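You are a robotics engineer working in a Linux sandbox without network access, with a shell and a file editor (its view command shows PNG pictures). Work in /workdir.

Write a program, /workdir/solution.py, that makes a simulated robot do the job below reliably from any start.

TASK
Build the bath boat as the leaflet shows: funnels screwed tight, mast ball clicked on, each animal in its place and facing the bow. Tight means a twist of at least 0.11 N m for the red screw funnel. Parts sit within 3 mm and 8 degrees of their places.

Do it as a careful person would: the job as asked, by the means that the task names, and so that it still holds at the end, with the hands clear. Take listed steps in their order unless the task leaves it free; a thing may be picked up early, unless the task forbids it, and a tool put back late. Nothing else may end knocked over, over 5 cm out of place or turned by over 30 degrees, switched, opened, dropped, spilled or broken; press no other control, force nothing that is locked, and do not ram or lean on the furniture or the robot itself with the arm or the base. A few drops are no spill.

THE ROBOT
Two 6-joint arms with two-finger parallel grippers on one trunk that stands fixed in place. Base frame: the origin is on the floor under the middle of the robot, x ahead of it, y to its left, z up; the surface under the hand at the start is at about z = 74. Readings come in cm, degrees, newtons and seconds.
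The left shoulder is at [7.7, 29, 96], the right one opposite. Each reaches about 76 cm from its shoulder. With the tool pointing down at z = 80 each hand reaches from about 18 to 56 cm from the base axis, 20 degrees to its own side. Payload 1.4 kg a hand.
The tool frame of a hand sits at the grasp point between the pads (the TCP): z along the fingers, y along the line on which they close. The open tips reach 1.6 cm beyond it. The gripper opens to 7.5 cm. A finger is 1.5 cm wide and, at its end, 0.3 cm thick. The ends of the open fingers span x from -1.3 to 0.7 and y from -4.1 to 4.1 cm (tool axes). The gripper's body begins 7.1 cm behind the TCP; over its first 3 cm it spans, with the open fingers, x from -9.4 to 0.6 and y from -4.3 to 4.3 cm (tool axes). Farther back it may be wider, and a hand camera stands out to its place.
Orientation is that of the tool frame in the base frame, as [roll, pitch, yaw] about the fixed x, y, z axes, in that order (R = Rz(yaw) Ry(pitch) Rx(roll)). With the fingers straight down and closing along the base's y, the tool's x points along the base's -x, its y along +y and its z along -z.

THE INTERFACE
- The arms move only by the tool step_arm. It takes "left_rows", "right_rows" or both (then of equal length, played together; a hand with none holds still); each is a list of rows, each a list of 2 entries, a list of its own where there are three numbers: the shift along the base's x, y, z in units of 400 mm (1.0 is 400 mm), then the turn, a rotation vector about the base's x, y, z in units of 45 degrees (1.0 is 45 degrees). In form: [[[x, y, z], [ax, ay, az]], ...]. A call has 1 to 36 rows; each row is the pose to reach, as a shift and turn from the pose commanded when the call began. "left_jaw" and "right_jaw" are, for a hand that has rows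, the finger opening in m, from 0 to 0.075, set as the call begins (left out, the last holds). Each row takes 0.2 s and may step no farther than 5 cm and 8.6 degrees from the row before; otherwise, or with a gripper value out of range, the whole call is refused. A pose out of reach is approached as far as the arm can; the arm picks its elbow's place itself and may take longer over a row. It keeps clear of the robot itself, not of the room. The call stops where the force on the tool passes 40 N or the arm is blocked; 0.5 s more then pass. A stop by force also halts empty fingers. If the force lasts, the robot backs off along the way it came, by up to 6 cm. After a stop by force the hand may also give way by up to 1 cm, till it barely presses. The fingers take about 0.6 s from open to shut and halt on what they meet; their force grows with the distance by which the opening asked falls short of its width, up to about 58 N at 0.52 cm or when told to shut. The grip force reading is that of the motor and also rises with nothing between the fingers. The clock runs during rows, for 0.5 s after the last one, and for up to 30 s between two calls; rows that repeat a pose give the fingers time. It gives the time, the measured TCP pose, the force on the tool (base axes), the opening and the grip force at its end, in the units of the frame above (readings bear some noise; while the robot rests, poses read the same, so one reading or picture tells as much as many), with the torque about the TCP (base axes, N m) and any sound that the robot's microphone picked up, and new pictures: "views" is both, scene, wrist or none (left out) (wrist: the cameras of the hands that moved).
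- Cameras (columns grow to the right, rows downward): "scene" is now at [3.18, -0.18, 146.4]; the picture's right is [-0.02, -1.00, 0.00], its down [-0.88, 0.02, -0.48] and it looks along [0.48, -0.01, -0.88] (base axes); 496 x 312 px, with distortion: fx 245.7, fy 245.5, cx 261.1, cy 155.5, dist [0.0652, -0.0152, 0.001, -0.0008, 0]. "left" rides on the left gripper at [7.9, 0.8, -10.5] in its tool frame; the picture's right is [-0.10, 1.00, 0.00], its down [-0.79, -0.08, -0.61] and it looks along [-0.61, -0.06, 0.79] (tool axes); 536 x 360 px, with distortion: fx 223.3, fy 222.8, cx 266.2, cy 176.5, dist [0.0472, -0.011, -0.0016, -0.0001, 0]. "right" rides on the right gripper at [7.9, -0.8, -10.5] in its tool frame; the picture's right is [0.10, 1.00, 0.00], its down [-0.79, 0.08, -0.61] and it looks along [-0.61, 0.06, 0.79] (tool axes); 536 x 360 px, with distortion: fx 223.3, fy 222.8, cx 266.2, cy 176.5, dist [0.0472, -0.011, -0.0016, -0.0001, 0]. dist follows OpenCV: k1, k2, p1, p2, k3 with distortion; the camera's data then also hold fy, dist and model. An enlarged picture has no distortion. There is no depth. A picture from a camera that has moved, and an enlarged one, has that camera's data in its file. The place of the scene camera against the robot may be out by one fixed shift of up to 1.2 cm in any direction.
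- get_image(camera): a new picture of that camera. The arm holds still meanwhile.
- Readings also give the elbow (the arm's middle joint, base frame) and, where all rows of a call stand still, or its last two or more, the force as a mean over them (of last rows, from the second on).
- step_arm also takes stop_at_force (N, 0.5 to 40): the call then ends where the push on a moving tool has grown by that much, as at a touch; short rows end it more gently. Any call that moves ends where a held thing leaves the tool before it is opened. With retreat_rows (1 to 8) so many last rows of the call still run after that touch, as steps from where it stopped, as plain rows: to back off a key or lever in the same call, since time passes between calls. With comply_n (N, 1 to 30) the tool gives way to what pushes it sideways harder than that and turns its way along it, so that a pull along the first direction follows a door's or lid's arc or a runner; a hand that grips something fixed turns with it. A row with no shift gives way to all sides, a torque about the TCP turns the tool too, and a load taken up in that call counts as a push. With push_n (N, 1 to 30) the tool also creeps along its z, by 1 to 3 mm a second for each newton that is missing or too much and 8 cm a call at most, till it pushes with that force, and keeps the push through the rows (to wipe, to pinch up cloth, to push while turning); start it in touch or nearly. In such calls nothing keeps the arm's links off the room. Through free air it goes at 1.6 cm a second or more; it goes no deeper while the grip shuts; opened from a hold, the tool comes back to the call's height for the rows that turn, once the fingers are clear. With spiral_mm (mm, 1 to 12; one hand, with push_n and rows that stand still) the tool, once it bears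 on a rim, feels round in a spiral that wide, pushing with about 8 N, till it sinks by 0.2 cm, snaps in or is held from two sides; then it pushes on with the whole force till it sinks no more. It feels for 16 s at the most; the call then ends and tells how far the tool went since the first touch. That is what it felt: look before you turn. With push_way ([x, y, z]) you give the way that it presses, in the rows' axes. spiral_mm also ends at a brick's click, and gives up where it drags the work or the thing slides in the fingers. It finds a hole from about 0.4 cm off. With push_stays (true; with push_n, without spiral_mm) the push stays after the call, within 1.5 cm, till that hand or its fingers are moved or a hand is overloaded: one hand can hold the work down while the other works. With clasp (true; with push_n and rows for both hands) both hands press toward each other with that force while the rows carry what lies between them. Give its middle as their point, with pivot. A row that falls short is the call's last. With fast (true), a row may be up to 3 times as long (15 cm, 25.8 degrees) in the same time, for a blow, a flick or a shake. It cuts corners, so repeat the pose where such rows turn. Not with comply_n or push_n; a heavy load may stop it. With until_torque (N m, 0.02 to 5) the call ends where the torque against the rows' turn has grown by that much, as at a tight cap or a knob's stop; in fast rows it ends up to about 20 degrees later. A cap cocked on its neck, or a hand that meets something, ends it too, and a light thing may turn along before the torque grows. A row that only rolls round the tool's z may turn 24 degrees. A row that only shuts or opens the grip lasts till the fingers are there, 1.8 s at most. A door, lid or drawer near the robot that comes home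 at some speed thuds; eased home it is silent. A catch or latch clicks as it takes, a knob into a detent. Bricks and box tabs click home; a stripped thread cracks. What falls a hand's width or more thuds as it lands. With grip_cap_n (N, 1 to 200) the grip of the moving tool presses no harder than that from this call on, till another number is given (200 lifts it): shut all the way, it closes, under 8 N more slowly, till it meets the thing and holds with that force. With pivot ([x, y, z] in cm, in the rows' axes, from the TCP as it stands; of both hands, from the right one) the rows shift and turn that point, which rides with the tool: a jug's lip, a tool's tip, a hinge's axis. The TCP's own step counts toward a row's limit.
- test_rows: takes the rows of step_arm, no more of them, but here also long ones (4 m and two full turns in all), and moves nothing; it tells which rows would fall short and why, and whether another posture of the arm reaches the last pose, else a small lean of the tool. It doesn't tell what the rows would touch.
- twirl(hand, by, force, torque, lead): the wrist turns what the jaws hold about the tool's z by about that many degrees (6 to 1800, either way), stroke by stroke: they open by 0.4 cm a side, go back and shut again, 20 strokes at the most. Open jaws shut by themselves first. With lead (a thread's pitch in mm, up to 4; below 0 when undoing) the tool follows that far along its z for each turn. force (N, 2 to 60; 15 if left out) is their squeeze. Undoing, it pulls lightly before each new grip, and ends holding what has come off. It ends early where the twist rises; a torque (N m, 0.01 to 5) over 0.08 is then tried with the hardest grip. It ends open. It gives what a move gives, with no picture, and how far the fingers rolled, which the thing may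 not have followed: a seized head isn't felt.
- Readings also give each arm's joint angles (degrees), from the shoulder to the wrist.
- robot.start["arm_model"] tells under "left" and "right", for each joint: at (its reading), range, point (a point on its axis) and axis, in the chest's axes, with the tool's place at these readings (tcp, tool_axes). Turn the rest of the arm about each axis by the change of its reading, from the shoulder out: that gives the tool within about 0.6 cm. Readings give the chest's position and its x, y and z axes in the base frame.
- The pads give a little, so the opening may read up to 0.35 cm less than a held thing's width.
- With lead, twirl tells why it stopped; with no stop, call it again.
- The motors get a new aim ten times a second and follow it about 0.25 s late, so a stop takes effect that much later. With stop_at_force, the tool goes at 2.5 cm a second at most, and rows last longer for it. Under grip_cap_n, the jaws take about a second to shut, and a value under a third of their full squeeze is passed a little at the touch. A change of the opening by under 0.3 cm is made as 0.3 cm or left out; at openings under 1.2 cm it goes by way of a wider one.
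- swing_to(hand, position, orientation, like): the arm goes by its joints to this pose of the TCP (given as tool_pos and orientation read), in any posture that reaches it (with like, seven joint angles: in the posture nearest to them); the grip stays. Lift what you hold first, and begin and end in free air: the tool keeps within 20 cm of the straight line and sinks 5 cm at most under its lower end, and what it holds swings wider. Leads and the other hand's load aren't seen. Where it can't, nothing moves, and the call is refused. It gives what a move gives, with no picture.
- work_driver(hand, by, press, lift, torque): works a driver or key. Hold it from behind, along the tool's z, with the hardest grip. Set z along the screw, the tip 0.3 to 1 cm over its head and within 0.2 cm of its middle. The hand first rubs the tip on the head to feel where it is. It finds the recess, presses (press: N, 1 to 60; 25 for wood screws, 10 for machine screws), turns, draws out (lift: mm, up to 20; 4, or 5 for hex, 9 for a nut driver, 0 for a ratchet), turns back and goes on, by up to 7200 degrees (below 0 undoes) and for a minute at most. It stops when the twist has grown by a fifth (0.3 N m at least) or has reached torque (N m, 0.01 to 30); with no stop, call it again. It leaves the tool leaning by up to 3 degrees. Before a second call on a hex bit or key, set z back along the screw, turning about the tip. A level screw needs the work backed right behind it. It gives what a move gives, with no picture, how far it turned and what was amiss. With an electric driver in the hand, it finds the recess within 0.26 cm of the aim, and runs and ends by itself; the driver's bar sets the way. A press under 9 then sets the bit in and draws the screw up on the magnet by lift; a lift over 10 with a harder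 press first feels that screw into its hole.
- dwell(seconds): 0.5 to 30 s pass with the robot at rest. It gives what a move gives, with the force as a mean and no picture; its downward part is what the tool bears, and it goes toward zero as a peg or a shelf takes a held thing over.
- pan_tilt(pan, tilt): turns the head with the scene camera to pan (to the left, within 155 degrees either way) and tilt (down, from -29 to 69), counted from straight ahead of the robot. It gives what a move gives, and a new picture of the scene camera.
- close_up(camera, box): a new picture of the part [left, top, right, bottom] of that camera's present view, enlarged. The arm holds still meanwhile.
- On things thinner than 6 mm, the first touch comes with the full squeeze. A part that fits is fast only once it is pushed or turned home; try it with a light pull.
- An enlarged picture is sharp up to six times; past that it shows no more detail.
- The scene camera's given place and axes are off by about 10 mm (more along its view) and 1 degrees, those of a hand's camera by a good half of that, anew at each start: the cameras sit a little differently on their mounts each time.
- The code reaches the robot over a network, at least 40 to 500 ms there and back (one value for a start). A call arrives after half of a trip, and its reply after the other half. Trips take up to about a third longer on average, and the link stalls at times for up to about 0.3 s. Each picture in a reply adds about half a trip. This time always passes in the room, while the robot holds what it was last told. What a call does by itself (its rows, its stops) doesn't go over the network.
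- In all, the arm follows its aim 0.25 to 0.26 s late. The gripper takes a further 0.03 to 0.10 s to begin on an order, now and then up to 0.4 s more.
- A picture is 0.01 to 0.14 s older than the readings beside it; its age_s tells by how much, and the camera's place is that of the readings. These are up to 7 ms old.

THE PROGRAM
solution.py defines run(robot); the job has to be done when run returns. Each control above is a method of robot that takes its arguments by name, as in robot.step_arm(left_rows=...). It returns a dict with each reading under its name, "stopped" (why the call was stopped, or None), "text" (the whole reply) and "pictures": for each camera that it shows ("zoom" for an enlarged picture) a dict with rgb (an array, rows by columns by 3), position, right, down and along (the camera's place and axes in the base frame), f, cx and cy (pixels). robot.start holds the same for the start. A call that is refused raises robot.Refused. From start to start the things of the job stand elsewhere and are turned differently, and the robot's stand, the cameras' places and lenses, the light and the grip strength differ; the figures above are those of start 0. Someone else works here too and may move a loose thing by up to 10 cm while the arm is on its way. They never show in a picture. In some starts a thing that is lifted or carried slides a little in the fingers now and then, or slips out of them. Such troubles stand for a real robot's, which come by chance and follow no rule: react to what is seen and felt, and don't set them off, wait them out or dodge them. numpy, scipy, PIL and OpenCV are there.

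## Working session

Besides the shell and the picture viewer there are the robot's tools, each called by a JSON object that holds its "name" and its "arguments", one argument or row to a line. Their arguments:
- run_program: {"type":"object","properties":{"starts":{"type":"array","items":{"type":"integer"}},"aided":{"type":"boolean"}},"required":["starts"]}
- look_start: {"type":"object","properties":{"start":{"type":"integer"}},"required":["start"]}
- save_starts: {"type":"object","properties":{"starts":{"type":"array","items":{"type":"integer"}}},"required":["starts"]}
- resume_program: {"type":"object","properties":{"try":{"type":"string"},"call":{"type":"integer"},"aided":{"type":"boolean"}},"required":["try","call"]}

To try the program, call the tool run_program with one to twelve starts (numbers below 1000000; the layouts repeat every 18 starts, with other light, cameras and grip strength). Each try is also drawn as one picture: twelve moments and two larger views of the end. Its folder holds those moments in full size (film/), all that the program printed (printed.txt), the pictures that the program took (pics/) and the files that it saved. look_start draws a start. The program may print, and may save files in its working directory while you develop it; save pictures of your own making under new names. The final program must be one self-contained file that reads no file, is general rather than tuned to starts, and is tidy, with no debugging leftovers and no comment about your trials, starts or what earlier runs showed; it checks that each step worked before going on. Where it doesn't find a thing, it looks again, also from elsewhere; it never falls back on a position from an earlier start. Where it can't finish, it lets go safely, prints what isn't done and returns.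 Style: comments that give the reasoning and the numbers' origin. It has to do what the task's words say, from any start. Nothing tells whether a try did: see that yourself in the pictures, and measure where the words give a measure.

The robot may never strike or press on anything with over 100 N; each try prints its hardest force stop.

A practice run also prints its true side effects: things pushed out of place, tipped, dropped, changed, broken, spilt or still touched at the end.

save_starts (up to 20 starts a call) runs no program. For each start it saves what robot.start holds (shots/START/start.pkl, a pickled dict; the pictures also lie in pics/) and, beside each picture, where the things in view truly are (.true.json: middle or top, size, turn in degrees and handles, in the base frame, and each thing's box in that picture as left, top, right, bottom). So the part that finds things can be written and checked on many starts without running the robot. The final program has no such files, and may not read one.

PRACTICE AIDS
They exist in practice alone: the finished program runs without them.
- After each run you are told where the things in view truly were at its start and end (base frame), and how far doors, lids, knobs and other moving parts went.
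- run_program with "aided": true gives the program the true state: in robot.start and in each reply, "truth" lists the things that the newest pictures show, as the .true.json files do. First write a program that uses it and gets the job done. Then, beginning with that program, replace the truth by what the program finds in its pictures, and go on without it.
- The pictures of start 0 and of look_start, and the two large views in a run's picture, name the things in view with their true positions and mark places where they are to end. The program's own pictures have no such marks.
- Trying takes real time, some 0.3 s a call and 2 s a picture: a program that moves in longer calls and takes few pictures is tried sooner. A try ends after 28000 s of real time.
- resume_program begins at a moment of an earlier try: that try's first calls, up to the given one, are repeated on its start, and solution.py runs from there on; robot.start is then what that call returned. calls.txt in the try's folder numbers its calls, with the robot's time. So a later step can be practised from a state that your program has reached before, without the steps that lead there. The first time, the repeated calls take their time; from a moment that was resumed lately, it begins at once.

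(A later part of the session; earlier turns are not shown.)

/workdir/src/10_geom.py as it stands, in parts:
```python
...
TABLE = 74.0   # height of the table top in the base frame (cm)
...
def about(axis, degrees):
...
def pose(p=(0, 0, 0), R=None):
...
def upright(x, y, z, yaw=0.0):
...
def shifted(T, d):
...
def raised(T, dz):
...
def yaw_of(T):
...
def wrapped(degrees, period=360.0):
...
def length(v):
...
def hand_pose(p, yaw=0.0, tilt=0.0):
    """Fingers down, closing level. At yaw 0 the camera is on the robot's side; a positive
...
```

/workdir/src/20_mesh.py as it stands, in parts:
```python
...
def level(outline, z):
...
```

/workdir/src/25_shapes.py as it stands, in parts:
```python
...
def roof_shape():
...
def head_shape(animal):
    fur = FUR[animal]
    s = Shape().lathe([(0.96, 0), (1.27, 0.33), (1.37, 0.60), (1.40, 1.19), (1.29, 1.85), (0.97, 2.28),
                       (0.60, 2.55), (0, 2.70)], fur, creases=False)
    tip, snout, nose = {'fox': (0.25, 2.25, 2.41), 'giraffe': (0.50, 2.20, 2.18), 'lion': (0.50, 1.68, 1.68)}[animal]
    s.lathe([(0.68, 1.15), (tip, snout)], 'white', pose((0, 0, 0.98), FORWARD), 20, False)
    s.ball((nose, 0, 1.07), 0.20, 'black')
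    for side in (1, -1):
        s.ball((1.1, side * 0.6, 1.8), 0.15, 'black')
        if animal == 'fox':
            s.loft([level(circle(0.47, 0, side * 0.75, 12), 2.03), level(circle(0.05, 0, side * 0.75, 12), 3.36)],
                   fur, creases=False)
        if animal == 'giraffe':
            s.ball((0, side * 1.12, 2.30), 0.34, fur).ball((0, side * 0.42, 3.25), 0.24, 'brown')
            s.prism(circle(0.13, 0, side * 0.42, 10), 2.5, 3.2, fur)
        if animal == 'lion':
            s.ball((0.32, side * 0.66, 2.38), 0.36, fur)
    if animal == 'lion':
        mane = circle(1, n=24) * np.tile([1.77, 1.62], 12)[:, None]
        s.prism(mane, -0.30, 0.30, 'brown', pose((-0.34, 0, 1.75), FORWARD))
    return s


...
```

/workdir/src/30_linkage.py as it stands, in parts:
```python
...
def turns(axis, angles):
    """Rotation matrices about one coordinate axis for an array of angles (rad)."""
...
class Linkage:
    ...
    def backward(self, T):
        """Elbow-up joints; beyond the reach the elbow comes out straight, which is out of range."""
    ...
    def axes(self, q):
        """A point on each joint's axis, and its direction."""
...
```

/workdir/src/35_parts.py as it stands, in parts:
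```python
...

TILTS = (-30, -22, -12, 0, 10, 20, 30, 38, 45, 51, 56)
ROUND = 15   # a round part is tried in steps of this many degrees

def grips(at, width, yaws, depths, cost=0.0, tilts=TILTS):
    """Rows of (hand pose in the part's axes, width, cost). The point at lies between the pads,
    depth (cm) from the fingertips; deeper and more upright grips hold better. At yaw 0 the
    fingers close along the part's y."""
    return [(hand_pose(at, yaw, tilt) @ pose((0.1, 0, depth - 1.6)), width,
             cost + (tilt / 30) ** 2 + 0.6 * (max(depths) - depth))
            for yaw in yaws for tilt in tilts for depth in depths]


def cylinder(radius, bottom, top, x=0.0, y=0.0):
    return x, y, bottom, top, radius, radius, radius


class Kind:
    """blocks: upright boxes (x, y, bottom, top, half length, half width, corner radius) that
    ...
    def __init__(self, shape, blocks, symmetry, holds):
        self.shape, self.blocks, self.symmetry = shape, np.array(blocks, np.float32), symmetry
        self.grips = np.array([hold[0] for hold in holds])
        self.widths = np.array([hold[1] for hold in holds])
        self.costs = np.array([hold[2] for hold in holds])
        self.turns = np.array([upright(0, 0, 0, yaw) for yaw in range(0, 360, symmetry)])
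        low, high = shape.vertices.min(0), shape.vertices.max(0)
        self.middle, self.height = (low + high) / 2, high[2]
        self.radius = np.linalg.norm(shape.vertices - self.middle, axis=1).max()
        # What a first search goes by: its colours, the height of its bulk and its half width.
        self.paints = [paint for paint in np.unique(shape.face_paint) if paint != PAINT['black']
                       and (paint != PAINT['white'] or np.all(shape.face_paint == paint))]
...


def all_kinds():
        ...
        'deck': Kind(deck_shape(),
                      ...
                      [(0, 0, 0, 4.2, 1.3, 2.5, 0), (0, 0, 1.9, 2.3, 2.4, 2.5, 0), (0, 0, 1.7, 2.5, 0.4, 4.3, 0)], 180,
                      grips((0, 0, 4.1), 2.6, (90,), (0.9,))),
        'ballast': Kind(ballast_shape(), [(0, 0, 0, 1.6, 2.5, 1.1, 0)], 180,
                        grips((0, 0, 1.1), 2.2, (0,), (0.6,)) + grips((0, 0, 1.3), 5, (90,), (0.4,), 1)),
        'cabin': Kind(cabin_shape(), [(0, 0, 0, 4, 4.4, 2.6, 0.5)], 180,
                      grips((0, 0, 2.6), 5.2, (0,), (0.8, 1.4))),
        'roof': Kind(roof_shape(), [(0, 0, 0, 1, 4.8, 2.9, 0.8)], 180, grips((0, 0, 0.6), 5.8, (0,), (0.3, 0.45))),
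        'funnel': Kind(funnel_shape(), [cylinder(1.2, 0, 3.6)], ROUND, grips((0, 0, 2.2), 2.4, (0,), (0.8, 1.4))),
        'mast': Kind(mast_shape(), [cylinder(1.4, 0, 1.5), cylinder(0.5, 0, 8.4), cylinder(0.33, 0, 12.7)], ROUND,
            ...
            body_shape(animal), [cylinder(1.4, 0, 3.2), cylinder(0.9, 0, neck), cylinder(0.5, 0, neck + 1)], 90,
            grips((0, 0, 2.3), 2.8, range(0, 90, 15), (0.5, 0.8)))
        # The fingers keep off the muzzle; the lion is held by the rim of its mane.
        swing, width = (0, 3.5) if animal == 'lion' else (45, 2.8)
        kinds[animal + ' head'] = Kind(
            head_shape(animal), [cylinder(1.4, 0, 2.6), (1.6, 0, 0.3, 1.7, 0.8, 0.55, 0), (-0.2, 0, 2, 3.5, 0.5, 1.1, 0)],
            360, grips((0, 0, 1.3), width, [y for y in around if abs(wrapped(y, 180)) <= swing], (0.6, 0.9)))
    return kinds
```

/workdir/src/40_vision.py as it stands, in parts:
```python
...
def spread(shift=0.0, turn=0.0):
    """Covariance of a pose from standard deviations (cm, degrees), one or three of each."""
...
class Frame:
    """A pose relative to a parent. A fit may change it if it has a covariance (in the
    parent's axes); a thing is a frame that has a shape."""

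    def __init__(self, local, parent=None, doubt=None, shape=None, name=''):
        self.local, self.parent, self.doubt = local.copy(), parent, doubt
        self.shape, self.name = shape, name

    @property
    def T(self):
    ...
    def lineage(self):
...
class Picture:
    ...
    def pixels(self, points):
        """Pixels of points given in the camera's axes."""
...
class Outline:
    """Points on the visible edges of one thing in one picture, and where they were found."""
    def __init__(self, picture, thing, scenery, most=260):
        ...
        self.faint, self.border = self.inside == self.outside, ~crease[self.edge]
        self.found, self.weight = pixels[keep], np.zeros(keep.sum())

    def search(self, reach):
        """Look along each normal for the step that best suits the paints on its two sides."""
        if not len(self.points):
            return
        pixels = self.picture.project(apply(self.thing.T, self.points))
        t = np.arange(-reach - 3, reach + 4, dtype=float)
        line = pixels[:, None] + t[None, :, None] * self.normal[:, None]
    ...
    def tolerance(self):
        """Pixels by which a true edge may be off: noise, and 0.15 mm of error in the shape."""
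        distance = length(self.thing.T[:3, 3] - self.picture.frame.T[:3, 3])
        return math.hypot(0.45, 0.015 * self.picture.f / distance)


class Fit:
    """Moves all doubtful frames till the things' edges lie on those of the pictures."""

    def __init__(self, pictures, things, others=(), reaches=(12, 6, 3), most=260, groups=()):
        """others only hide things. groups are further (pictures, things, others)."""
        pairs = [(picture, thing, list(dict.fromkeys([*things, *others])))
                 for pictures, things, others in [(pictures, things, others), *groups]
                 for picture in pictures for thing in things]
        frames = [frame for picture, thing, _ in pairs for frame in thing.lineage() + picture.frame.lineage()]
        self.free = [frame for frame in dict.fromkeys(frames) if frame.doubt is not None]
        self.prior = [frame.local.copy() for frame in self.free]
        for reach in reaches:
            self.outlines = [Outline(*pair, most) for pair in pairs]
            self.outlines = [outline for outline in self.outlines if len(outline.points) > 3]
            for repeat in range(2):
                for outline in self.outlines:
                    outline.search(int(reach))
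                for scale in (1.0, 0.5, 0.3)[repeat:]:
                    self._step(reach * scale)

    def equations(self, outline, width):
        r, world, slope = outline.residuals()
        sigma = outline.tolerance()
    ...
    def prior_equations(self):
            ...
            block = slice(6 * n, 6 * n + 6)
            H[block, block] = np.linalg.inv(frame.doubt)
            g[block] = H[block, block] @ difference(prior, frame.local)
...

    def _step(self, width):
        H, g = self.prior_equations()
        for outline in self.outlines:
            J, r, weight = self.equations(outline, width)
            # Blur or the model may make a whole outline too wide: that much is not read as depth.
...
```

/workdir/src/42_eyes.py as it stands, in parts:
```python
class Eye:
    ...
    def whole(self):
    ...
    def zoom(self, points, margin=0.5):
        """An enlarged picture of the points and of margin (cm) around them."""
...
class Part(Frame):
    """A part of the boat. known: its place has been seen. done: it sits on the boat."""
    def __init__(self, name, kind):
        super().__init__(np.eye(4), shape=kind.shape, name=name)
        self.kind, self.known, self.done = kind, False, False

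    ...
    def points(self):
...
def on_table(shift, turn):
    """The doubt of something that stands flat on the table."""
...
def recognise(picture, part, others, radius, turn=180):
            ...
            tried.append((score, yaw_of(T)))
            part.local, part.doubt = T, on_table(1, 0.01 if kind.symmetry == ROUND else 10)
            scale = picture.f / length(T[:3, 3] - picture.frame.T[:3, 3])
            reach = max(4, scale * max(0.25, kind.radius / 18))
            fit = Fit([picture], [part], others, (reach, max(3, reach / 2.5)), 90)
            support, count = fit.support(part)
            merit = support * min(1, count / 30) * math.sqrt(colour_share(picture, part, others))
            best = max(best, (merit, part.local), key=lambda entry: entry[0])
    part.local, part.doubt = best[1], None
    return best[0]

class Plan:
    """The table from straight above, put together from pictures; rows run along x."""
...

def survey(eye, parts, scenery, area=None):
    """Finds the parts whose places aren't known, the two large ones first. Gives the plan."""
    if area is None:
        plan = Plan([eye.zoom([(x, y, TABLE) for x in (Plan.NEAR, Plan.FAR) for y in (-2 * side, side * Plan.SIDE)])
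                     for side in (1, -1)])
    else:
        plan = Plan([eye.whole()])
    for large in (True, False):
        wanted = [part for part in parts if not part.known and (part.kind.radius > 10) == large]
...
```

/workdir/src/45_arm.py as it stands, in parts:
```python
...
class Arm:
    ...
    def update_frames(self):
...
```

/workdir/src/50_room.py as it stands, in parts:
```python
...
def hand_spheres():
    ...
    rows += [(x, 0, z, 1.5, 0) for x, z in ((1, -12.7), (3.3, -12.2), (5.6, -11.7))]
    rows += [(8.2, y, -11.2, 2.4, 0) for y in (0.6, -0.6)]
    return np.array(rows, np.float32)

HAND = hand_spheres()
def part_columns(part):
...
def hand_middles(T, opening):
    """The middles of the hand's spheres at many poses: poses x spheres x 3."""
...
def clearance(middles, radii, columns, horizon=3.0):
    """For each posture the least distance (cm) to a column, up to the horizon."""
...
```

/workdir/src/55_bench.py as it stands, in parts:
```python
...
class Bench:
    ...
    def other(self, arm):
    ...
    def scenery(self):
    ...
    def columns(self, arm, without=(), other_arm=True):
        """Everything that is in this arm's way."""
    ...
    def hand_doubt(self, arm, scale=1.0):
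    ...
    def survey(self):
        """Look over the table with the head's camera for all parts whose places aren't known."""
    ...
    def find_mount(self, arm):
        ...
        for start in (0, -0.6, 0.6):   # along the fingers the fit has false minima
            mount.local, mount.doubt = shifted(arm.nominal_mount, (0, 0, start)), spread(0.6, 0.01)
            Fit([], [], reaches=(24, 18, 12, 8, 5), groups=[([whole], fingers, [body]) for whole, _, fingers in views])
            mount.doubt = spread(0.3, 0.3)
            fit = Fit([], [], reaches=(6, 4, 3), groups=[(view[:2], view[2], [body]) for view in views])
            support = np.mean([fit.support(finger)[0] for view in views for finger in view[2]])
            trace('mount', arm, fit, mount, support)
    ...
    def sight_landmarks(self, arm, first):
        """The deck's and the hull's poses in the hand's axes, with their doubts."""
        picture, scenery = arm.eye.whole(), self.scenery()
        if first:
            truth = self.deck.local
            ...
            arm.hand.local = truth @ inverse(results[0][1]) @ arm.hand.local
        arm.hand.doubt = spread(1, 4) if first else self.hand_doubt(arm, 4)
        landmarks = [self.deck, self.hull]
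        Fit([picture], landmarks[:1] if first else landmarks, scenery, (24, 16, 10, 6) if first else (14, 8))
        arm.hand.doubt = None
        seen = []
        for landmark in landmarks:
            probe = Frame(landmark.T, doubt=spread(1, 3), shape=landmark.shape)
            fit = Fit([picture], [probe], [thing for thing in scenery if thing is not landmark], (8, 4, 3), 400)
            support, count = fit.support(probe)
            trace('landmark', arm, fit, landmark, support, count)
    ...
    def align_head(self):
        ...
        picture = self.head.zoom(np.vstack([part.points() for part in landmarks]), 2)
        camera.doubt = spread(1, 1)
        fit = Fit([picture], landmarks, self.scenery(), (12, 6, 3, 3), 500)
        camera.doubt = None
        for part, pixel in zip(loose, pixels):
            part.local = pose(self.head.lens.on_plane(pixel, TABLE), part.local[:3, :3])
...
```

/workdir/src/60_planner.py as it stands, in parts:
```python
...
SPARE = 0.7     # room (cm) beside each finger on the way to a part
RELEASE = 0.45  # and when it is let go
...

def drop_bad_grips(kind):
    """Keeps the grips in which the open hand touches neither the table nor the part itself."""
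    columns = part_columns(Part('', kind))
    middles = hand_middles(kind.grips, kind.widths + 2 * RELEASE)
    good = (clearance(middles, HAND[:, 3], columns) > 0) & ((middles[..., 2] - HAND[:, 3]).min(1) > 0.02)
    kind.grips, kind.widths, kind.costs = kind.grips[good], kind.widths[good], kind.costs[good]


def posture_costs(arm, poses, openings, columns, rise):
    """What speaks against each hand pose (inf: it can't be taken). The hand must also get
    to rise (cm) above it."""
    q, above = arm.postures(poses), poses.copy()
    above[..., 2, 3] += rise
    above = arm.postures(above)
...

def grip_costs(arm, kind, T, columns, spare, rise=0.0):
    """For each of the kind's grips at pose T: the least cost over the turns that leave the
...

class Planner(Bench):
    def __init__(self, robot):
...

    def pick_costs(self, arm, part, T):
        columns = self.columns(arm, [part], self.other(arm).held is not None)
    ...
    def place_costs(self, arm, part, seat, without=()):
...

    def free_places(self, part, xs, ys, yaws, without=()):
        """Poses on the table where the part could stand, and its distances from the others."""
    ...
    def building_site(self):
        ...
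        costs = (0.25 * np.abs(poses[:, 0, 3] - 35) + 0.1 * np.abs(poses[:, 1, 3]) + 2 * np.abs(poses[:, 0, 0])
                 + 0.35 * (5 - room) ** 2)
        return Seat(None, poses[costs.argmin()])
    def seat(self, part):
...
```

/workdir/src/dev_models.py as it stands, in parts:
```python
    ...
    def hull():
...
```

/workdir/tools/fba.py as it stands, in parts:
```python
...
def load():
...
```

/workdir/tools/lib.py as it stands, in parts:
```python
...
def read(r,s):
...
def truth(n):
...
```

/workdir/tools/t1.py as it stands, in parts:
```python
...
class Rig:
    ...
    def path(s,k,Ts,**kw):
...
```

```bash
cd /workdir
python - <<'E'
import re
def sub(f,a,b):
    s=open(f).read(); assert a in s,(f,a); open(f,'w').write(s.replace(a,b))
sub('src/50_room.py',"    rows += [(8.2, y, -11.2, 2.4, 0) for y in (0.6, -0.6)]\n","    rows += [(8.3, y, -12, 1.8, 0) for y in (0.9, -0.9)] + [(7.6, 0, -10.6, 1, 0)]\n")
sub('src/35_parts.py',"TILTS = (-30, -22, -12, 0, 10, 20, 30, 38, 45, 51, 56)","TILTS = (-30, -22, -12, 0, 10, 20, 30, 38, 45, 50, 54, 58, 62)")
sub('src/35_parts.py','''def grips(at, width, yaws, depths, cost=0.0, tilts=TILTS):''','''def grips(at, width, yaws, depths, cost=0.0, leans=(0,)):''')
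sub('src/35_parts.py','''    return [(hand_pose(at, yaw, tilt) @ pose((0.1, 0, depth - 1.6)), width,
             cost + (tilt / 30) ** 2 + 0.6 * (max(depths) - depth))
            for yaw in yaws for tilt in tilts for depth in depths]''','''    return [(pose(at, about('x', lean)) @ hand_pose((0, 0, 0), yaw, tilt) @ pose((0.1, 0, depth - 1.6)), width,
             cost + (tilt / 30) ** 2 + (lean / 25) ** 2 + 0.6 * (max(depths) - depth))
            for yaw in yaws for tilt in TILTS for depth in depths for lean in leans]''')
sub('src/35_parts.py','''    fingers close along the part's y."""''','''    fingers close along the part's y; a lean turns the hand about the part's x."""''')
sub('src/35_parts.py','''        swing, width = (0, 3.5) if animal == 'lion' else (45, 2.8)
''','''        if animal == 'lion':
            holds = grips((-0.3, 0, 1.7), 3.45, (-15, 0, 15, 165, 180, 195), (0.6, 0.9), 0, (-24, -12, 0, 12, 24))
        else:
            holds = grips((0, 0, 1.3), 2.8, [y for y in around if abs(wrapped(y, 180)) <= 45], (0.6, 0.9))
''')
sub('src/35_parts.py','''            360, grips((0, 0, 1.3), width, [y for y in around if abs(wrapped(y, 180)) <= swing], (0.6, 0.9)))''','''            360, holds + grips((0.3, 0, 1.3), 3.7, around, (0.6,), 6))''')
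sub('src/35_parts.py','''            grips((0, 0, 2.3), 2.8, range(0, 90, 15), (0.5, 0.8)))''','''            grips((0, 0, 2.3), 2.8, range(0, 90, 15), (0.5, 0.8)))''')
sub('src/60_planner.py','''    columns = part_columns(Part('', kind))
    middles =''','''    columns = part_columns(Part('', kind))
    lowest = (hand_middles(kind.grips, kind.widths)[..., 2] - HAND[:, 3]).min(1)
    kind.grips[:, 2, 3] += np.clip(0.08 - lowest, 0, 0.25)
    middles =''')
sub('src/60_planner.py','0.35 * (5 - room) ** 2','0.35 * np.maximum(3.5 - room, 0) ** 2')
E
python tools/t15.py
```

```text
{'hull': 366, 'deck': 48, 'wheel': 13, 'ballast': 22, 'cabin': 24, 'roof': 21, 'funnel': 23, 'mast': 13, 'buoy': 21, 'pennant': 214, 'ball': 22, 'fox body': 144, 'fox head': 550, 'lion body': 144, 'lion head': 780, 'giraffe body': 144, 'giraffe head': 550}
0 site [35. -0.] -90; deck inf stop 0; fox head inf stop 5 5s
1 site [35. -8.] -90 0s
2 site [35. -4.] -90; lion head inf stop 4 3s
3 site [40.  0.] -90; ballast inf stop 4; fox body inf stop inf; giraffe head inf stop 4; lion head 10 stop 3 5s
4 site [36. -0.] -90; pennant inf stop 2; fox body inf stop 4; fox head inf stop 4 4s
5 site [37.  2.] -102; cabin inf stop inf; lion head inf stop 6 3s
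6 site [36. -4.] -90; hull 9 stop 3; fox body inf stop 7; fox head inf stop 5; lion head 10 stop 3 7s
7 site [35. -0.] -90; pennant inf stop 10; giraffe head inf stop 4 3s
8 site [34.  0.] -90; lion head 10 stop 3 3s
9 site [ 36. -17.] -90; buoy 8 stop 6; giraffe head inf stop 3; fox head 8 stop 3 4s
10 site [35.  0.] -90; hull inf stop 2 3s
11 site [37. -2.] -84; fox head 9 stop 4; lion head inf stop 7 4s
12 site [38. -1.] -90; hull inf stop 2; giraffe head 9 stop 2; fox head 11 stop 4; lion head 10 stop 3 7s
13 site [35.  0.] -90; lion body 8 stop 7; lion head 12 stop 4 4s
14 site [39.  2.] -90; lion head 8 stop 4 3s
15 site [38.  1.] -84; fox body inf stop 7 1s
16 site [37. -6.] -90; lion head inf stop 4 2s
17 site [34. -1.] -90; fox body inf stop 5; fox head inf stop 14 3s
```

```bash
cd /workdir; python - <<'E'
import sys; sys.path.insert(0,'tools')
from lib import *
for n,k in((3,'fox body'),(5,'cabin')):
    print(n,[(a,T[:2,3].round().tolist(),round(yaw_of(T))) for a,T in map(true_pose,truth(n))])
E
```

```text
3 [('hull', [61.0, -8.0], -82), ('ballast', [65.0, 36.0], 32), ('wheel', [64.0, 26.0], -119), ('deck', [43.0, -6.0], -83), ('cabin', [55.0, 41.0], -131), ('roof', [52.0, 21.0], 102), ('mast', [52.0, -42.0], -116), ('buoy', [47.0, -25.0], -173), ('buoy', [71.0, -46.0], -52), ('pennant', [40.0, -42.0], 54), ('giraffe body', [54.0, -36.0], -10), ('giraffe head', [73.0, -33.0], 20), ('lion body', [63.0, -31.0], -92), ('lion head', [55.0, -30.0], -4), ('fox body', [41.0, -30.0], -96), ('fox head', [50.0, -30.0], 175)]
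5 [('hull', [53.0, 3.0], -91), ('ballast', [35.0, 25.0], 69), ('wheel', [36.0, 35.0], -117), ('deck', [38.0, 5.0], -87), ('cabin', [64.0, 20.0], 102), ('roof', [57.0, 32.0], 80), ('mast', [32.0, -24.0], -77), ('buoy', [59.0, -29.0], -159), ('buoy', [57.0, -18.0], 106), ('pennant', [38.0, -36.0], 158), ('giraffe body', [67.0, 3.0], 78), ('giraffe head', [64.0, -19.0], -74), ('lion body', [48.0, -32.0], -162), ('lion head', [70.0, -4.0], 159), ('fox body', [38.0, -13.0], -115), ('fox head', [40.0, -19.0], 162)]
```

```bash
cd /workdir; cat > tools/t17.py <<'E'
from lib import *
import lib
lib.trace=lambda *a:0
class R: pass
ORDER=['wheel','ballast','deck','cabin','roof','funnel','funnel','mast','buoy','buoy','pennant','ball']+[a+' body' for a in('giraffe','fox','lion')]+[a+' head' for a in('giraffe','fox','lion')]
R.start=pickle.load(open(f'shots/3/start.pkl','rb'))
for x,y,yaw in eval(sys.argv[1]):
    B=Planner(R)
    for a in B.arms: a.q=a.target=a.linkage.backward(hand_pose((22,46*a.sign,98),45*a.sign,15)); a.update_frames()
    B.hull.local=upright(x,y,74,yaw); B.hull.known=B.hull.done=True; out=[]
    for k in ORDER:
        p=next(p for p in B.parts if p.name==k and not p.done); seat=B.seat(p)
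        cs=[B.place_costs(a,p,seat)+p.kind.costs for a in B.arms]
        out.append('%s %s'%(k[:3]+k.partition(' ')[2][:1],'/'.join('%.1f(%d)'%(c.min(),(c<6).sum()) if c.min()<99 else '-' for c in cs)))
        p.local=seat.local; p.parent=seat.support; p.known=p.done=True
    print(x,y,yaw,' '.join(out))
E
python tools/t17.py "[(30,0,-90),(33,0,-90),(36,0,-90),(38,0,-90),(40,0,-90),(38,-6,-90),(38,-12,-90),(38,-6,-75),(38,-6,-105),(38,6,-90)]"
```

```text
30 0 -90 whe 2.1(8)/3.1(6) bal 2.4(6)/2.4(7) dec 0.0(15)/0.0(19) cab 0.3(22)/0.4(16) roo 1.1(19)/1.3(15) fun 0.6(23)/0.6(23) fun 0.6(23)/0.7(23) mas 0.0(13)/0.0(13) buo 2.1(11)/1.9(11) buo 2.6(13)/2.5(13) pen 1.0(69)/1.0(101) bal 0.8(22)/0.7(22) girb 1.2(37)/1.3(81) foxb 2.3(6)/2.2(10) liob 2.5(10)/4.0(2) girh 0.4(35)/0.5(101) foxh 3.0(11)/2.5(12) lioh 2.9(39)/2.3(24)
33 0 -90 whe 2.1(10)/3.4(8) bal 2.4(7)/2.4(8) dec 0.0(15)/0.0(19) cab 0.3(23)/0.5(14) roo 1.1(21)/1.3(13) fun 0.6(23)/0.7(23) fun 0.6(23)/1.1(23) mas 0.0(13)/0.0(13) buo 2.1(11)/1.9(11) buo 2.7(13)/2.5(13) pen 1.0(68)/1.0(102) bal 0.8(22)/0.7(22) girb 1.3(32)/1.3(90) foxb 4.0(3)/2.2(10) liob 2.5(11)/5.5(3) girh 0.4(31)/0.5(99) foxh 2.9(12)/2.5(12) lioh 2.8(39)/2.3(24)
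36 0 -90 whe 2.1(10)/4.1(5) bal 2.4(7)/2.4(8) dec 0.0(15)/0.0(17) cab 0.3(24)/0.9(14) roo 1.1(21)/1.3(13) fun 0.6(23)/0.7(23) fun 0.6(23)/1.1(21) mas 0.1(13)/0.0(13) buo 2.2(11)/2.0(11) buo 2.7(13)/2.5(13) pen 1.4(68)/1.1(102) bal 1.2(22)/0.8(22) girb 1.6(29)/1.3(93) foxb -/2.8(6) liob 2.6(22)/4.4(13) girh 0.9(29)/0.5(103) foxh 2.8(14)/2.5(11) lioh 2.8(39)/2.3(24)
38 0 -90 whe 2.1(10)/4.1(5) bal 2.4(7)/2.4(8) dec 0.0(14)/0.0(17) cab 0.3(24)/0.9(14) roo 1.1(21)/1.8(13) fun 0.6(23)/0.7(23) fun 0.6(23)/1.1(19) mas 0.1(13)/0.0(13) buo 2.3(11)/2.0(11) buo 3.0(13)/2.6(13) pen 1.4(59)/1.1(99) bal 1.2(20)/0.8(22) girb 2.0(23)/1.3(94) foxb -/3.3(2) liob 2.9(23)/4.4(16) girh 0.9(15)/0.5(102) foxh 2.8(14)/2.5(8) lioh 2.8(38)/2.3(24)
40 0 -90 whe 2.1(11)/4.8(4) bal 2.4(6)/2.4(8) dec 0.1(13)/0.0(16) cab 0.3(24)/0.9(12) roo 1.2(21)/1.8(11) fun 0.6(23)/1.1(23) fun 0.6(23)/1.5(19) mas 0.3(13)/0.0(13) buo 2.6(11)/2.0(11) buo 3.3(13)/2.6(13) pen 1.4(58)/1.1(91) bal 1.2(18)/0.8(22) girb 2.6(14)/1.3(90) foxb -/6.0(0) liob 3.2(23)/4.3(16) girh 1.0(14)/0.5(101) foxh 2.8(11)/2.5(6) lioh 2.8(38)/2.3(24)
38 -6 -90 whe 2.1(10)/2.7(7) bal 2.4(5)/2.4(8) dec 0.2(12)/0.1(21) cab 0.3(18)/0.5(16) roo 1.1(15)/1.4(15) fun 0.7(23)/0.7(23) fun 0.6(23)/0.7(23) mas 0.4(11)/0.0(13) buo 2.8(9)/1.9(11) buo 3.7(11)/2.5(13) pen 2.0(45)/1.1(111) bal 1.9(16)/0.7(22) girb 5.1(3)/1.3(90) foxb -/2.3(8) liob 2.5(22)/4.3(16) girh 3.7(4)/0.4(103) foxh 3.8(4)/2.5(10) lioh 2.8(36)/2.3(25)
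38 -12 -90 whe 2.1(9)/2.3(8) bal 3.8(3)/2.3(10) dec 0.5(10)/0.1(28) cab 0.5(16)/0.3(17) roo 1.3(13)/1.1(17) fun 1.1(23)/0.6(23) fun 0.7(23)/0.7(23) mas 1.0(8)/0.0(13) buo 4.8(5)/1.9(11) buo 4.1(7)/2.5(13) pen 2.6(29)/1.0(128) bal 2.6(10)/0.7(22) girb 7.4(0)/1.2(84) foxb -/2.2(8) liob 2.5(19)/4.2(17) girh 11.2(0)/0.4(103) foxh 6.1(0)/2.5(10) lioh 2.8(33)/2.3(30)
38 -6 -75 whe 2.1(10)/2.2(8) bal 2.5(5)/2.3(10) dec 0.1(13)/0.1(29) cab 0.3(18)/0.3(22) roo 1.1(15)/1.2(21) fun 0.7(23)/0.6(23) fun 0.6(23)/0.7(23) mas 0.4(11)/0.0(13) buo 2.9(9)/1.9(11) buo 3.8(11)/2.5(13) pen 2.0(47)/1.1(121) bal 1.9(15)/0.8(22) girb 7.6(0)/1.2(87) foxb -/3.4(4) liob 2.4(25)/4.2(19) girh 3.8(5)/0.4(107) foxh 3.7(8)/2.6(10) lioh 2.9(34)/2.4(33)
38 -6 -105 whe 2.1(10)/3.3(7) bal 2.4(6)/2.4(8) dec 0.1(13)/0.0(18) cab 0.4(24)/0.4(14) roo 1.2(21)/1.3(13) fun 0.7(23)/0.7(23) fun 0.7(23)/1.1(23) mas 0.4(12)/0.0(13) buo 2.8(9)/1.9(11) buo 3.7(11)/2.5(13) pen 2.0(42)/1.0(100) bal 1.9(16)/0.7(22) girb 3.3(12)/1.3(88) foxb -/2.2(10) liob 3.5(21)/4.0(13) girh 3.6(7)/0.5(97) foxh 5.8(2)/2.5(12) lioh 2.8(39)/2.3(24)
38 6 -90 whe 2.1(9)/8.7(0) bal 2.4(7)/2.4(8) dec 0.1(17)/0.2(15) cab 0.4(24)/1.5(10) roo 1.2(21)/2.4(11) fun 0.6(23)/1.1(19) fun 0.6(23)/1.6(11) mas 0.0(13)/0.1(13) buo 2.0(11)/2.0(11) buo 2.6(13)/2.6(13) pen 1.1(76)/1.1(86) bal 0.8(22)/0.8(22) girb 1.3(41)/1.3(90) foxb 5.0(2)/- liob 3.5(21)/4.4(13) girh 0.5(39)/0.5(97) foxh 2.8(13)/3.6(6) lioh 2.8(38)/2.3(22)
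```

```bash
cd /workdir; cp -r src /tmp/src_ctx2; python - <<'E'
def sub(f,a,b,n=1):
    s=open(f).read(); assert s.count(a)>=1,(f,a); open(f,'w').write(s.replace(a,b))
f='src/40_vision.py'
sub(f,'''    """A pose relative to a parent. A fit may change it if it has a covariance (in the
    parent's axes); a thing is a frame that has a shape."""

    def __init__(self, local, parent=None, doubt=None, shape=None, name=''):
        self.local, self.parent, self.doubt = local.copy(), parent, doubt
        self.shape, self.name = shape, name
''','''    """A pose relative to a parent; a thing is a frame that has a shape."""

    def __init__(self, local, parent=None, shape=None):
        self.local, self.parent, self.shape = local.copy(), parent, shape
''')
sub(f,'''        self.found, self.weight = pixels[keep], np.zeros(keep.sum())

    def search(self, reach):
        """Look along each normal for the step that best suits the paints on its two sides."""
        if not len(self.points):
            return
''','''        self.found, self.weight = pixels[keep], np.zeros(keep.sum())
        self.scale = picture.f / np.median(points[keep, 2]) if keep.any() else 1.0   # pixels a cm
        self.reach = 3

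    def search(self, distance):
        """Look that far (cm) along each normal for the step that best suits the paints on its two sides."""
        reach = self.reach = int(np.clip(distance * self.scale, 3, 36))
''')
sub(f,'''        distance = length(self.thing.T[:3, 3] - self.picture.frame.T[:3, 3])
        return math.hypot(0.45, 0.015 * self.picture.f / distance)
''','''        return math.hypot(0.45, 0.015 * self.scale)
''')
sub(f,'''    """Moves all doubtful frames till the things' edges lie on those of the pictures."""

    def __init__(self, pictures, things, others=(), reaches=(12, 6, 3), most=260, groups=()):
        """others only hide things. groups are further (pictures, things, others)."""
        pairs = [(picture, thing, list(dict.fromkeys([*things, *others])))
                 for pictures, things, others in [(pictures, things, others), *groups]
                 for picture in pictures for thing in things]
        frames = [frame for picture, thing, _ in pairs for frame in thing.lineage() + picture.frame.lineage()]
        self.free = [frame for frame in dict.fromkeys(frames) if frame.doubt is not None]
        self.prior = [frame.local.copy() for frame in self.free]
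        for reach in reaches:
            self.outlines = [Outline(*pair, most) for pair in pairs]
            self.outlines = [outline for outline in self.outlines if len(outline.points) > 3]
            for repeat in range(2):
                for outline in self.outlines:
                    outline.search(int(reach))
                for scale in (1.0, 0.5, 0.3)[repeat:]:
                    self._step(reach * scale)

    def equations(self, outline, width):
''','''    """Moves frames till the things' edges lie on those of the pictures."""

    def __init__(self, doubts, views, reaches, most=260):
        """doubts: the frames that may move, each with its covariance in its parent's axes.
        views: rows of (pictures, things, other things that may hide them).
        reaches: how far (cm) edges are looked for in each round."""
        pairs = [(picture, thing, list(dict.fromkeys([*things, *others])))
                 for pictures, things, others in views for picture in pictures for thing in things]
        self.doubts, self.free = doubts, list(doubts)
        self.prior = [frame.local for frame in self.free]
        for reach in reaches:
            self.outlines = [Outline(*pair, most) for pair in pairs]
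            self.outlines = [outline for outline in self.outlines if len(outline.points) > 3]
            pairs = [pair for pair in pairs if any(pair[:2] == (o.picture, o.thing) for o in self.outlines)]
            for repeat in range(2):
                for outline in self.outlines:
                    outline.search(reach)
                for share in (1.0, 0.5, 0.3)[repeat:]:
                    self._step(share)

    def undo(self):
        for frame, prior in zip(self.free, self.prior):
            frame.local = prior

    def equations(self, outline, width):
''')
sub(f,"np.linalg.inv(frame.doubt)","np.linalg.inv(self.doubts[frame])")
sub(f,'''    def _step(self, width):
        H, g = self.prior_equations()
        for outline in self.outlines:
            J, r, weight = self.equations(outline, width)''','''    def _step(self, share):
        H, g = self.prior_equations()
        for outline in self.outlines:
            J, r, weight = self.equations(outline, share * outline.reach)''')
f='src/42_eyes.py'
sub(f,'''        super().__init__(np.eye(4), shape=kind.shape, name=name)
        self.kind, self.known, self.done = kind, False, False''','''        super().__init__(np.eye(4), shape=kind.shape)
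        self.name, self.kind, self.known, self.done = name, kind, False, False''')
sub(f,'''            part.local, part.doubt = T, on_table(1, 0.01 if kind.symmetry == ROUND else 10)
            scale = picture.f / length(T[:3, 3] - picture.frame.T[:3, 3])
            reach = max(4, scale * max(0.25, kind.radius / 18))
            fit = Fit([picture], [part], others, (reach, max(3, reach / 2.5)), 90)
''','''            part.local, reach = T, max(0.25, kind.radius / 18)
            fit = Fit({part: on_table(1, 0.01 if kind.symmetry == ROUND else 10)}, [([picture], [part], others)],
                      (reach, reach / 2.5), 90)
''')
sub(f,"    part.local, part.doubt = best[1], None\n","    part.local = best[1]\n")
sub(f,'''def survey(eye, parts, scenery, area=None):''','''def survey(eye, parts, scenery):''')
sub(f,'''    if area is None:
        plan = Plan([eye.zoom([(x, y, TABLE) for x in (Plan.NEAR, Plan.FAR) for y in (-2 * side, side * Plan.SIDE)])
                     for side in (1, -1)])
    else:
        plan = Plan([eye.whole()])
''','''    plan = Plan([eye.zoom([(x, y, TABLE) for x in (Plan.NEAR, Plan.FAR) for y in (-2 * side, side * Plan.SIDE)])
                 for side in (1, -1)])
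''')
f='src/55_bench.py'
sub(f,'''            mount.local, mount.doubt = shifted(arm.nominal_mount, (0, 0, start)), spread(0.6, 0.01)
            Fit([], [], reaches=(24, 18, 12, 8, 5), groups=[([whole], fingers, [body]) for whole, _, fingers in views])
            mount.doubt = spread(0.3, 0.3)
            fit = Fit([], [], reaches=(6, 4, 3), groups=[(view[:2], view[2], [body]) for view in views])
''','''            mount.local = shifted(arm.nominal_mount, (0, 0, start))
            Fit({mount: spread(0.6, 0.01)}, [(view[:1], view[2], [body]) for view in views], (1.3, 1, 0.7, 0.45, 0.3))
            fit = Fit({mount: spread(0.3, 0.3)}, [(view[:2], view[2], [body]) for view in views], (0.2, 0.1, 0.05))
''')
sub(f,'''        arm.hand.doubt = spread(1, 4) if first else self.hand_doubt(arm, 4)
        landmarks = [self.deck, self.hull]
        Fit([picture], landmarks[:1] if first else landmarks, scenery, (24, 16, 10, 6) if first else (14, 8))
        arm.hand.doubt = None
        seen = []
        for landmark in landmarks:
            probe = Frame(landmark.T, doubt=spread(1, 3), shape=landmark.shape)
            fit = Fit([picture], [probe], [thing for thing in scenery if thing is not landmark], (8, 4, 3), 400)
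''','''            Fit({arm.hand: spread(1, 4)}, [([picture], landmarks[:1], scenery)], (2.6, 1.8, 1.1, 0.7))
        else:
            Fit({arm.hand: self.hand_doubt(arm, 4)}, [([picture], landmarks, scenery)], (1.6, 0.9))
        seen = []
        for landmark in landmarks:
            probe, others = Frame(landmark.T, shape=landmark.shape), [it for it in scenery if it is not landmark]
            fit = Fit({probe: spread(1, 3)}, [([picture], [probe], others)], (0.9, 0.45, 0.2), 400)
''')
sub(f,"        picture, scenery = arm.eye.whole(), self.scenery()\n","        picture, scenery, landmarks = arm.eye.whole(), self.scenery(), [self.deck, self.hull]\n")
sub(f,'''        camera.doubt = spread(1, 1)
        fit = Fit([picture], landmarks, self.scenery(), (12, 6, 3, 3), 500)
        camera.doubt = None
''','''        fit = Fit({camera: spread(1, 1)}, [([picture], landmarks, self.scenery())], (1.4, 0.7, 0.3, 0.2), 500)
''')
f='src/35_parts.py'
s=open(f).read(); a=s.index('def grips'); b=s.index('def cylinder')
s=s[:a]+'''def grips(at, width, yaws, depths, cost=0.0, leans=(0,), askew=0):
    """Rows of (the hand's pose in the part's axes before it shuts, and after, width, cost). The
    point at lies between the pads, depth (cm) from the fingertips; deeper and more upright grips
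    hold better. At yaw 0 the fingers close along the part's y; a lean turns the hand about the
    part's x. A part with flat sides may be taken askew by some degrees: it squares up."""
    rows = []
    for yaw, tilt, depth, lean, skew in itertools.product(yaws, TILTS, depths, leans, {0, askew, -askew}):
        hand = pose(R=about('x', lean)) @ hand_pose((0, 0, 0), yaw, tilt) @ pose((0.1, 0, depth - 1.6))
        slant = math.radians(abs(skew))
        rows.append((upright(*at, skew) @ hand, pose(at) @ hand, width / math.cos(slant) + 1.5 * math.tan(slant),
                     cost + (tilt / 30) ** 2 + (lean / 25) ** 2 + 0.6 * (max(depths) - depth) + 8 * slant))
    return rows


'''+s[b:]
open(f,'w').write(s)
sub(f,'''        self.grips = np.array([hold[0] for hold in holds])
        self.widths = np.array([hold[1] for hold in holds])
        self.costs = np.array([hold[2] for hold in holds])
''','''        self.approaches, self.grips, self.widths, self.costs = [np.array(column) for column in zip(*holds)]
''')
sub(f,"grips((0, 0, 4.1), 2.6, (90,), (0.9,))),","grips((0, 0, 4.1), 2.6, (90,), (0.9,)) + grips((0, 0, 3.8), 5, (0,), (0.6,), 3, askew=20)),")
sub(f,"grips((0, 0, 1.1), 2.2, (0,), (0.6,)) + grips","grips((0, 0, 1.1), 2.2, (0,), (0.6,), askew=25) + grips")
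sub(f,"grips((0, 0, 2.6), 5.2, (0,), (0.8, 1.4))),","grips((0, 0, 2.6), 5.2, (0,), (0.8, 1.4), askew=22)),")
sub(f,"""        'roof': Kind(roof_shape(), [(0, 0, 0, 1, 4.8, 2.9, 0.8)], 180, grips((0, 0, 0.6), 5.8, (0,), (0.3, 0.45))),""",
"""        'roof': Kind(roof_shape(), [(0, 0, 0, 1, 4.8, 2.9, 0.8)], 180,
                     grips((0, 0, 0.6), 5.8, (0,), (0.3, 0.45), askew=16)),""")
sub(f,"grips((0, 0, 2.3), 2.8, range(0, 90, 15), (0.5, 0.8)))","grips((0, 0, 2.3), 2.8, range(0, 90, 15), (0.5, 0.8))\n            + grips((0, 0, neck + 0.55), 0.85, (0,), (0.3,), 2, askew=30))")
f='src/60_planner.py'
s=open(f).read(); a=s.index('def drop_bad_grips'); b=s.index('def posture_costs')
s=s[:a]+'''def drop_bad_grips(kind):
    """Keeps the grips in which the open hand touches neither the table nor the part itself.
    A hand that is only a little too low is raised."""
    lowest = (hand_middles(kind.grips, kind.widths)[..., 2] - HAND[:, 3]).min(1)
    for poses in (kind.approaches, kind.grips):
        poses[:, 2, 3] += np.clip(0.08 - lowest, 0, None)
    middles = hand_middles(kind.approaches, kind.widths + 2 * RELEASE)
    good = (clearance(middles, HAND[:, 3], part_columns(Part('', kind))) > 0) & (lowest > -0.2)
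    for name in ('approaches', 'grips', 'widths', 'costs'):
        setattr(kind, name, getattr(kind, name)[good])


'''+s[b:]
a=s.index('def grip_costs'); b=s.index('class Planner')
s=s[:a]+s[b:]
a=s.index('    def pick_costs'); b=s.index('    def free_places')
s=s[:a]+'''    def obstacles(self, arm, *without):
        """The other arm counts only while it holds something; else it can make way."""
        return self.columns(arm, without, self.other(arm).held is not None)

    def pick_costs(self, arm, part, T):
        """A table of costs: the turns that leave the part as it is, by its grips."""
        kind = part.kind
        return kind.costs + posture_costs(arm, T @ kind.turns[:, None] @ kind.approaches,
                                          np.minimum(kind.widths + 2 * SPARE, 7.5), self.obstacles(arm, part), 0)

    def place_costs(self, arm, part, seat, grips=None, widths=None):
        """The same for letting go; without grips, for all that the part has."""
        kind = part.kind
        grips, widths = (kind.grips, kind.widths) if grips is None else (grips, widths)
        return posture_costs(arm, seat.T @ kind.turns[:, None] @ grips, np.minimum(widths + 2 * RELEASE, 7.5),
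                             self.obstacles(arm, part, *seat.leaving), seat.entry + 1)

    def best_grip(self, part, seat, arms):
        """Cost, arm, and the numbers of the turn and of the grip that suit both ends."""
        options = []
        for arm in arms:
            costs = self.pick_costs(arm, part, part.T) + self.place_costs(arm, part, seat).min(0)
            options.append((costs.min(), arm, *np.unravel_index(costs.argmin(), costs.shape)))
        return min(options, key=lambda option: option[0])

'''+s[b:]
open(f,'w').write(s)
E
sed -n '/def free_places/,$p' src/60_planner.py | head -45
```

```text
    def free_places(self, part, xs, ys, yaws, without=()):
        """Poses on the table where the part could stand, and its distances from the others."""
        poses = np.array([upright(x, y, TABLE, yaw) for x in xs for y in ys for yaw in yaws])
        points = part.kind.points[part.kind.points[:, 2] < 6]
        points = (points @ poses[:, :3, :3].transpose(0, 2, 1) + poses[:, None, :3, 3]).astype(np.float32)
        columns = np.vstack([self.columns(arm, [part, *without], False) for arm in self.arms[:1]])
        room = clearance(points, np.zeros(points.shape[1], np.float32), columns, 5)
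        good = (room > 1) & (poses[:, 0, 3] > self.front + min(part.kind.girth, 4.5))
        return poses[good], room[good]

    def stopover(self, part, seat, arms, without=()):
        """Where to put a part down and take it anew if no one grip suits both ends."""
        kind = part.kind
        yaws = [0] if kind.symmetry == ROUND else range(0, kind.symmetry, 15)
        poses, room = self.free_places(part, np.arange(self.front, 56, 2.5), np.arange(-42, 43, 3.0), yaws)
        order = np.argsort(np.random.default_rng(0).uniform(0, 2, len(poses)) - room)[:70]
        first = {arm: self.pick_costs(arm, part, part.T)[0] for arm in self.free_arms()}
        last = {arm: self.place_costs(arm, part, seat, without) for arm in arms}
        best = (np.inf, None)
        for T in poses[order]:
            stop = Seat(None, T)
            cost = min((costs + self.place_costs(arm, part, stop)).min() for arm, costs in first.items())
            if cost < best[0]:
                cost += min((costs + self.pick_costs(arm, part, T)[0]).min() for arm, costs in last.items())
                best = min(best, (cost, stop), key=lambda option: option[0])
        return best

    def building_site(self):
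        """Where the deck lies now, or close by: broadside on, with the stern to the left,
        and near enough for the hands to come down straight on the mast's top."""
        x, y = self.deck.T[:2, 3]
        poses, room = self.free_places(self.hull, x + np.arange(-4, 12), y + np.arange(-10, 11, 1.5),
                                       (-102, -96, -90, -84, -78), [self.deck])
        if not len(poses):
            raise Trouble('there is no room to build the boat')
        costs = (0.25 * np.abs(poses[:, 0, 3] - 35) + 0.1 * np.abs(poses[:, 1, 3]) + 2 * np.abs(poses[:, 0, 0])
                 + 0.35 * np.maximum(3.5 - room, 0) ** 2)
        return Seat(None, poses[costs.argmin()])

    def seat(self, part):
        hull, deck = self.hull, self.deck
        placed = {other.name: other for other in self.parts if other.done}
        second = part.name in placed
        animal, _, piece = part.name.partition(' ')
        if piece == 'body':
```

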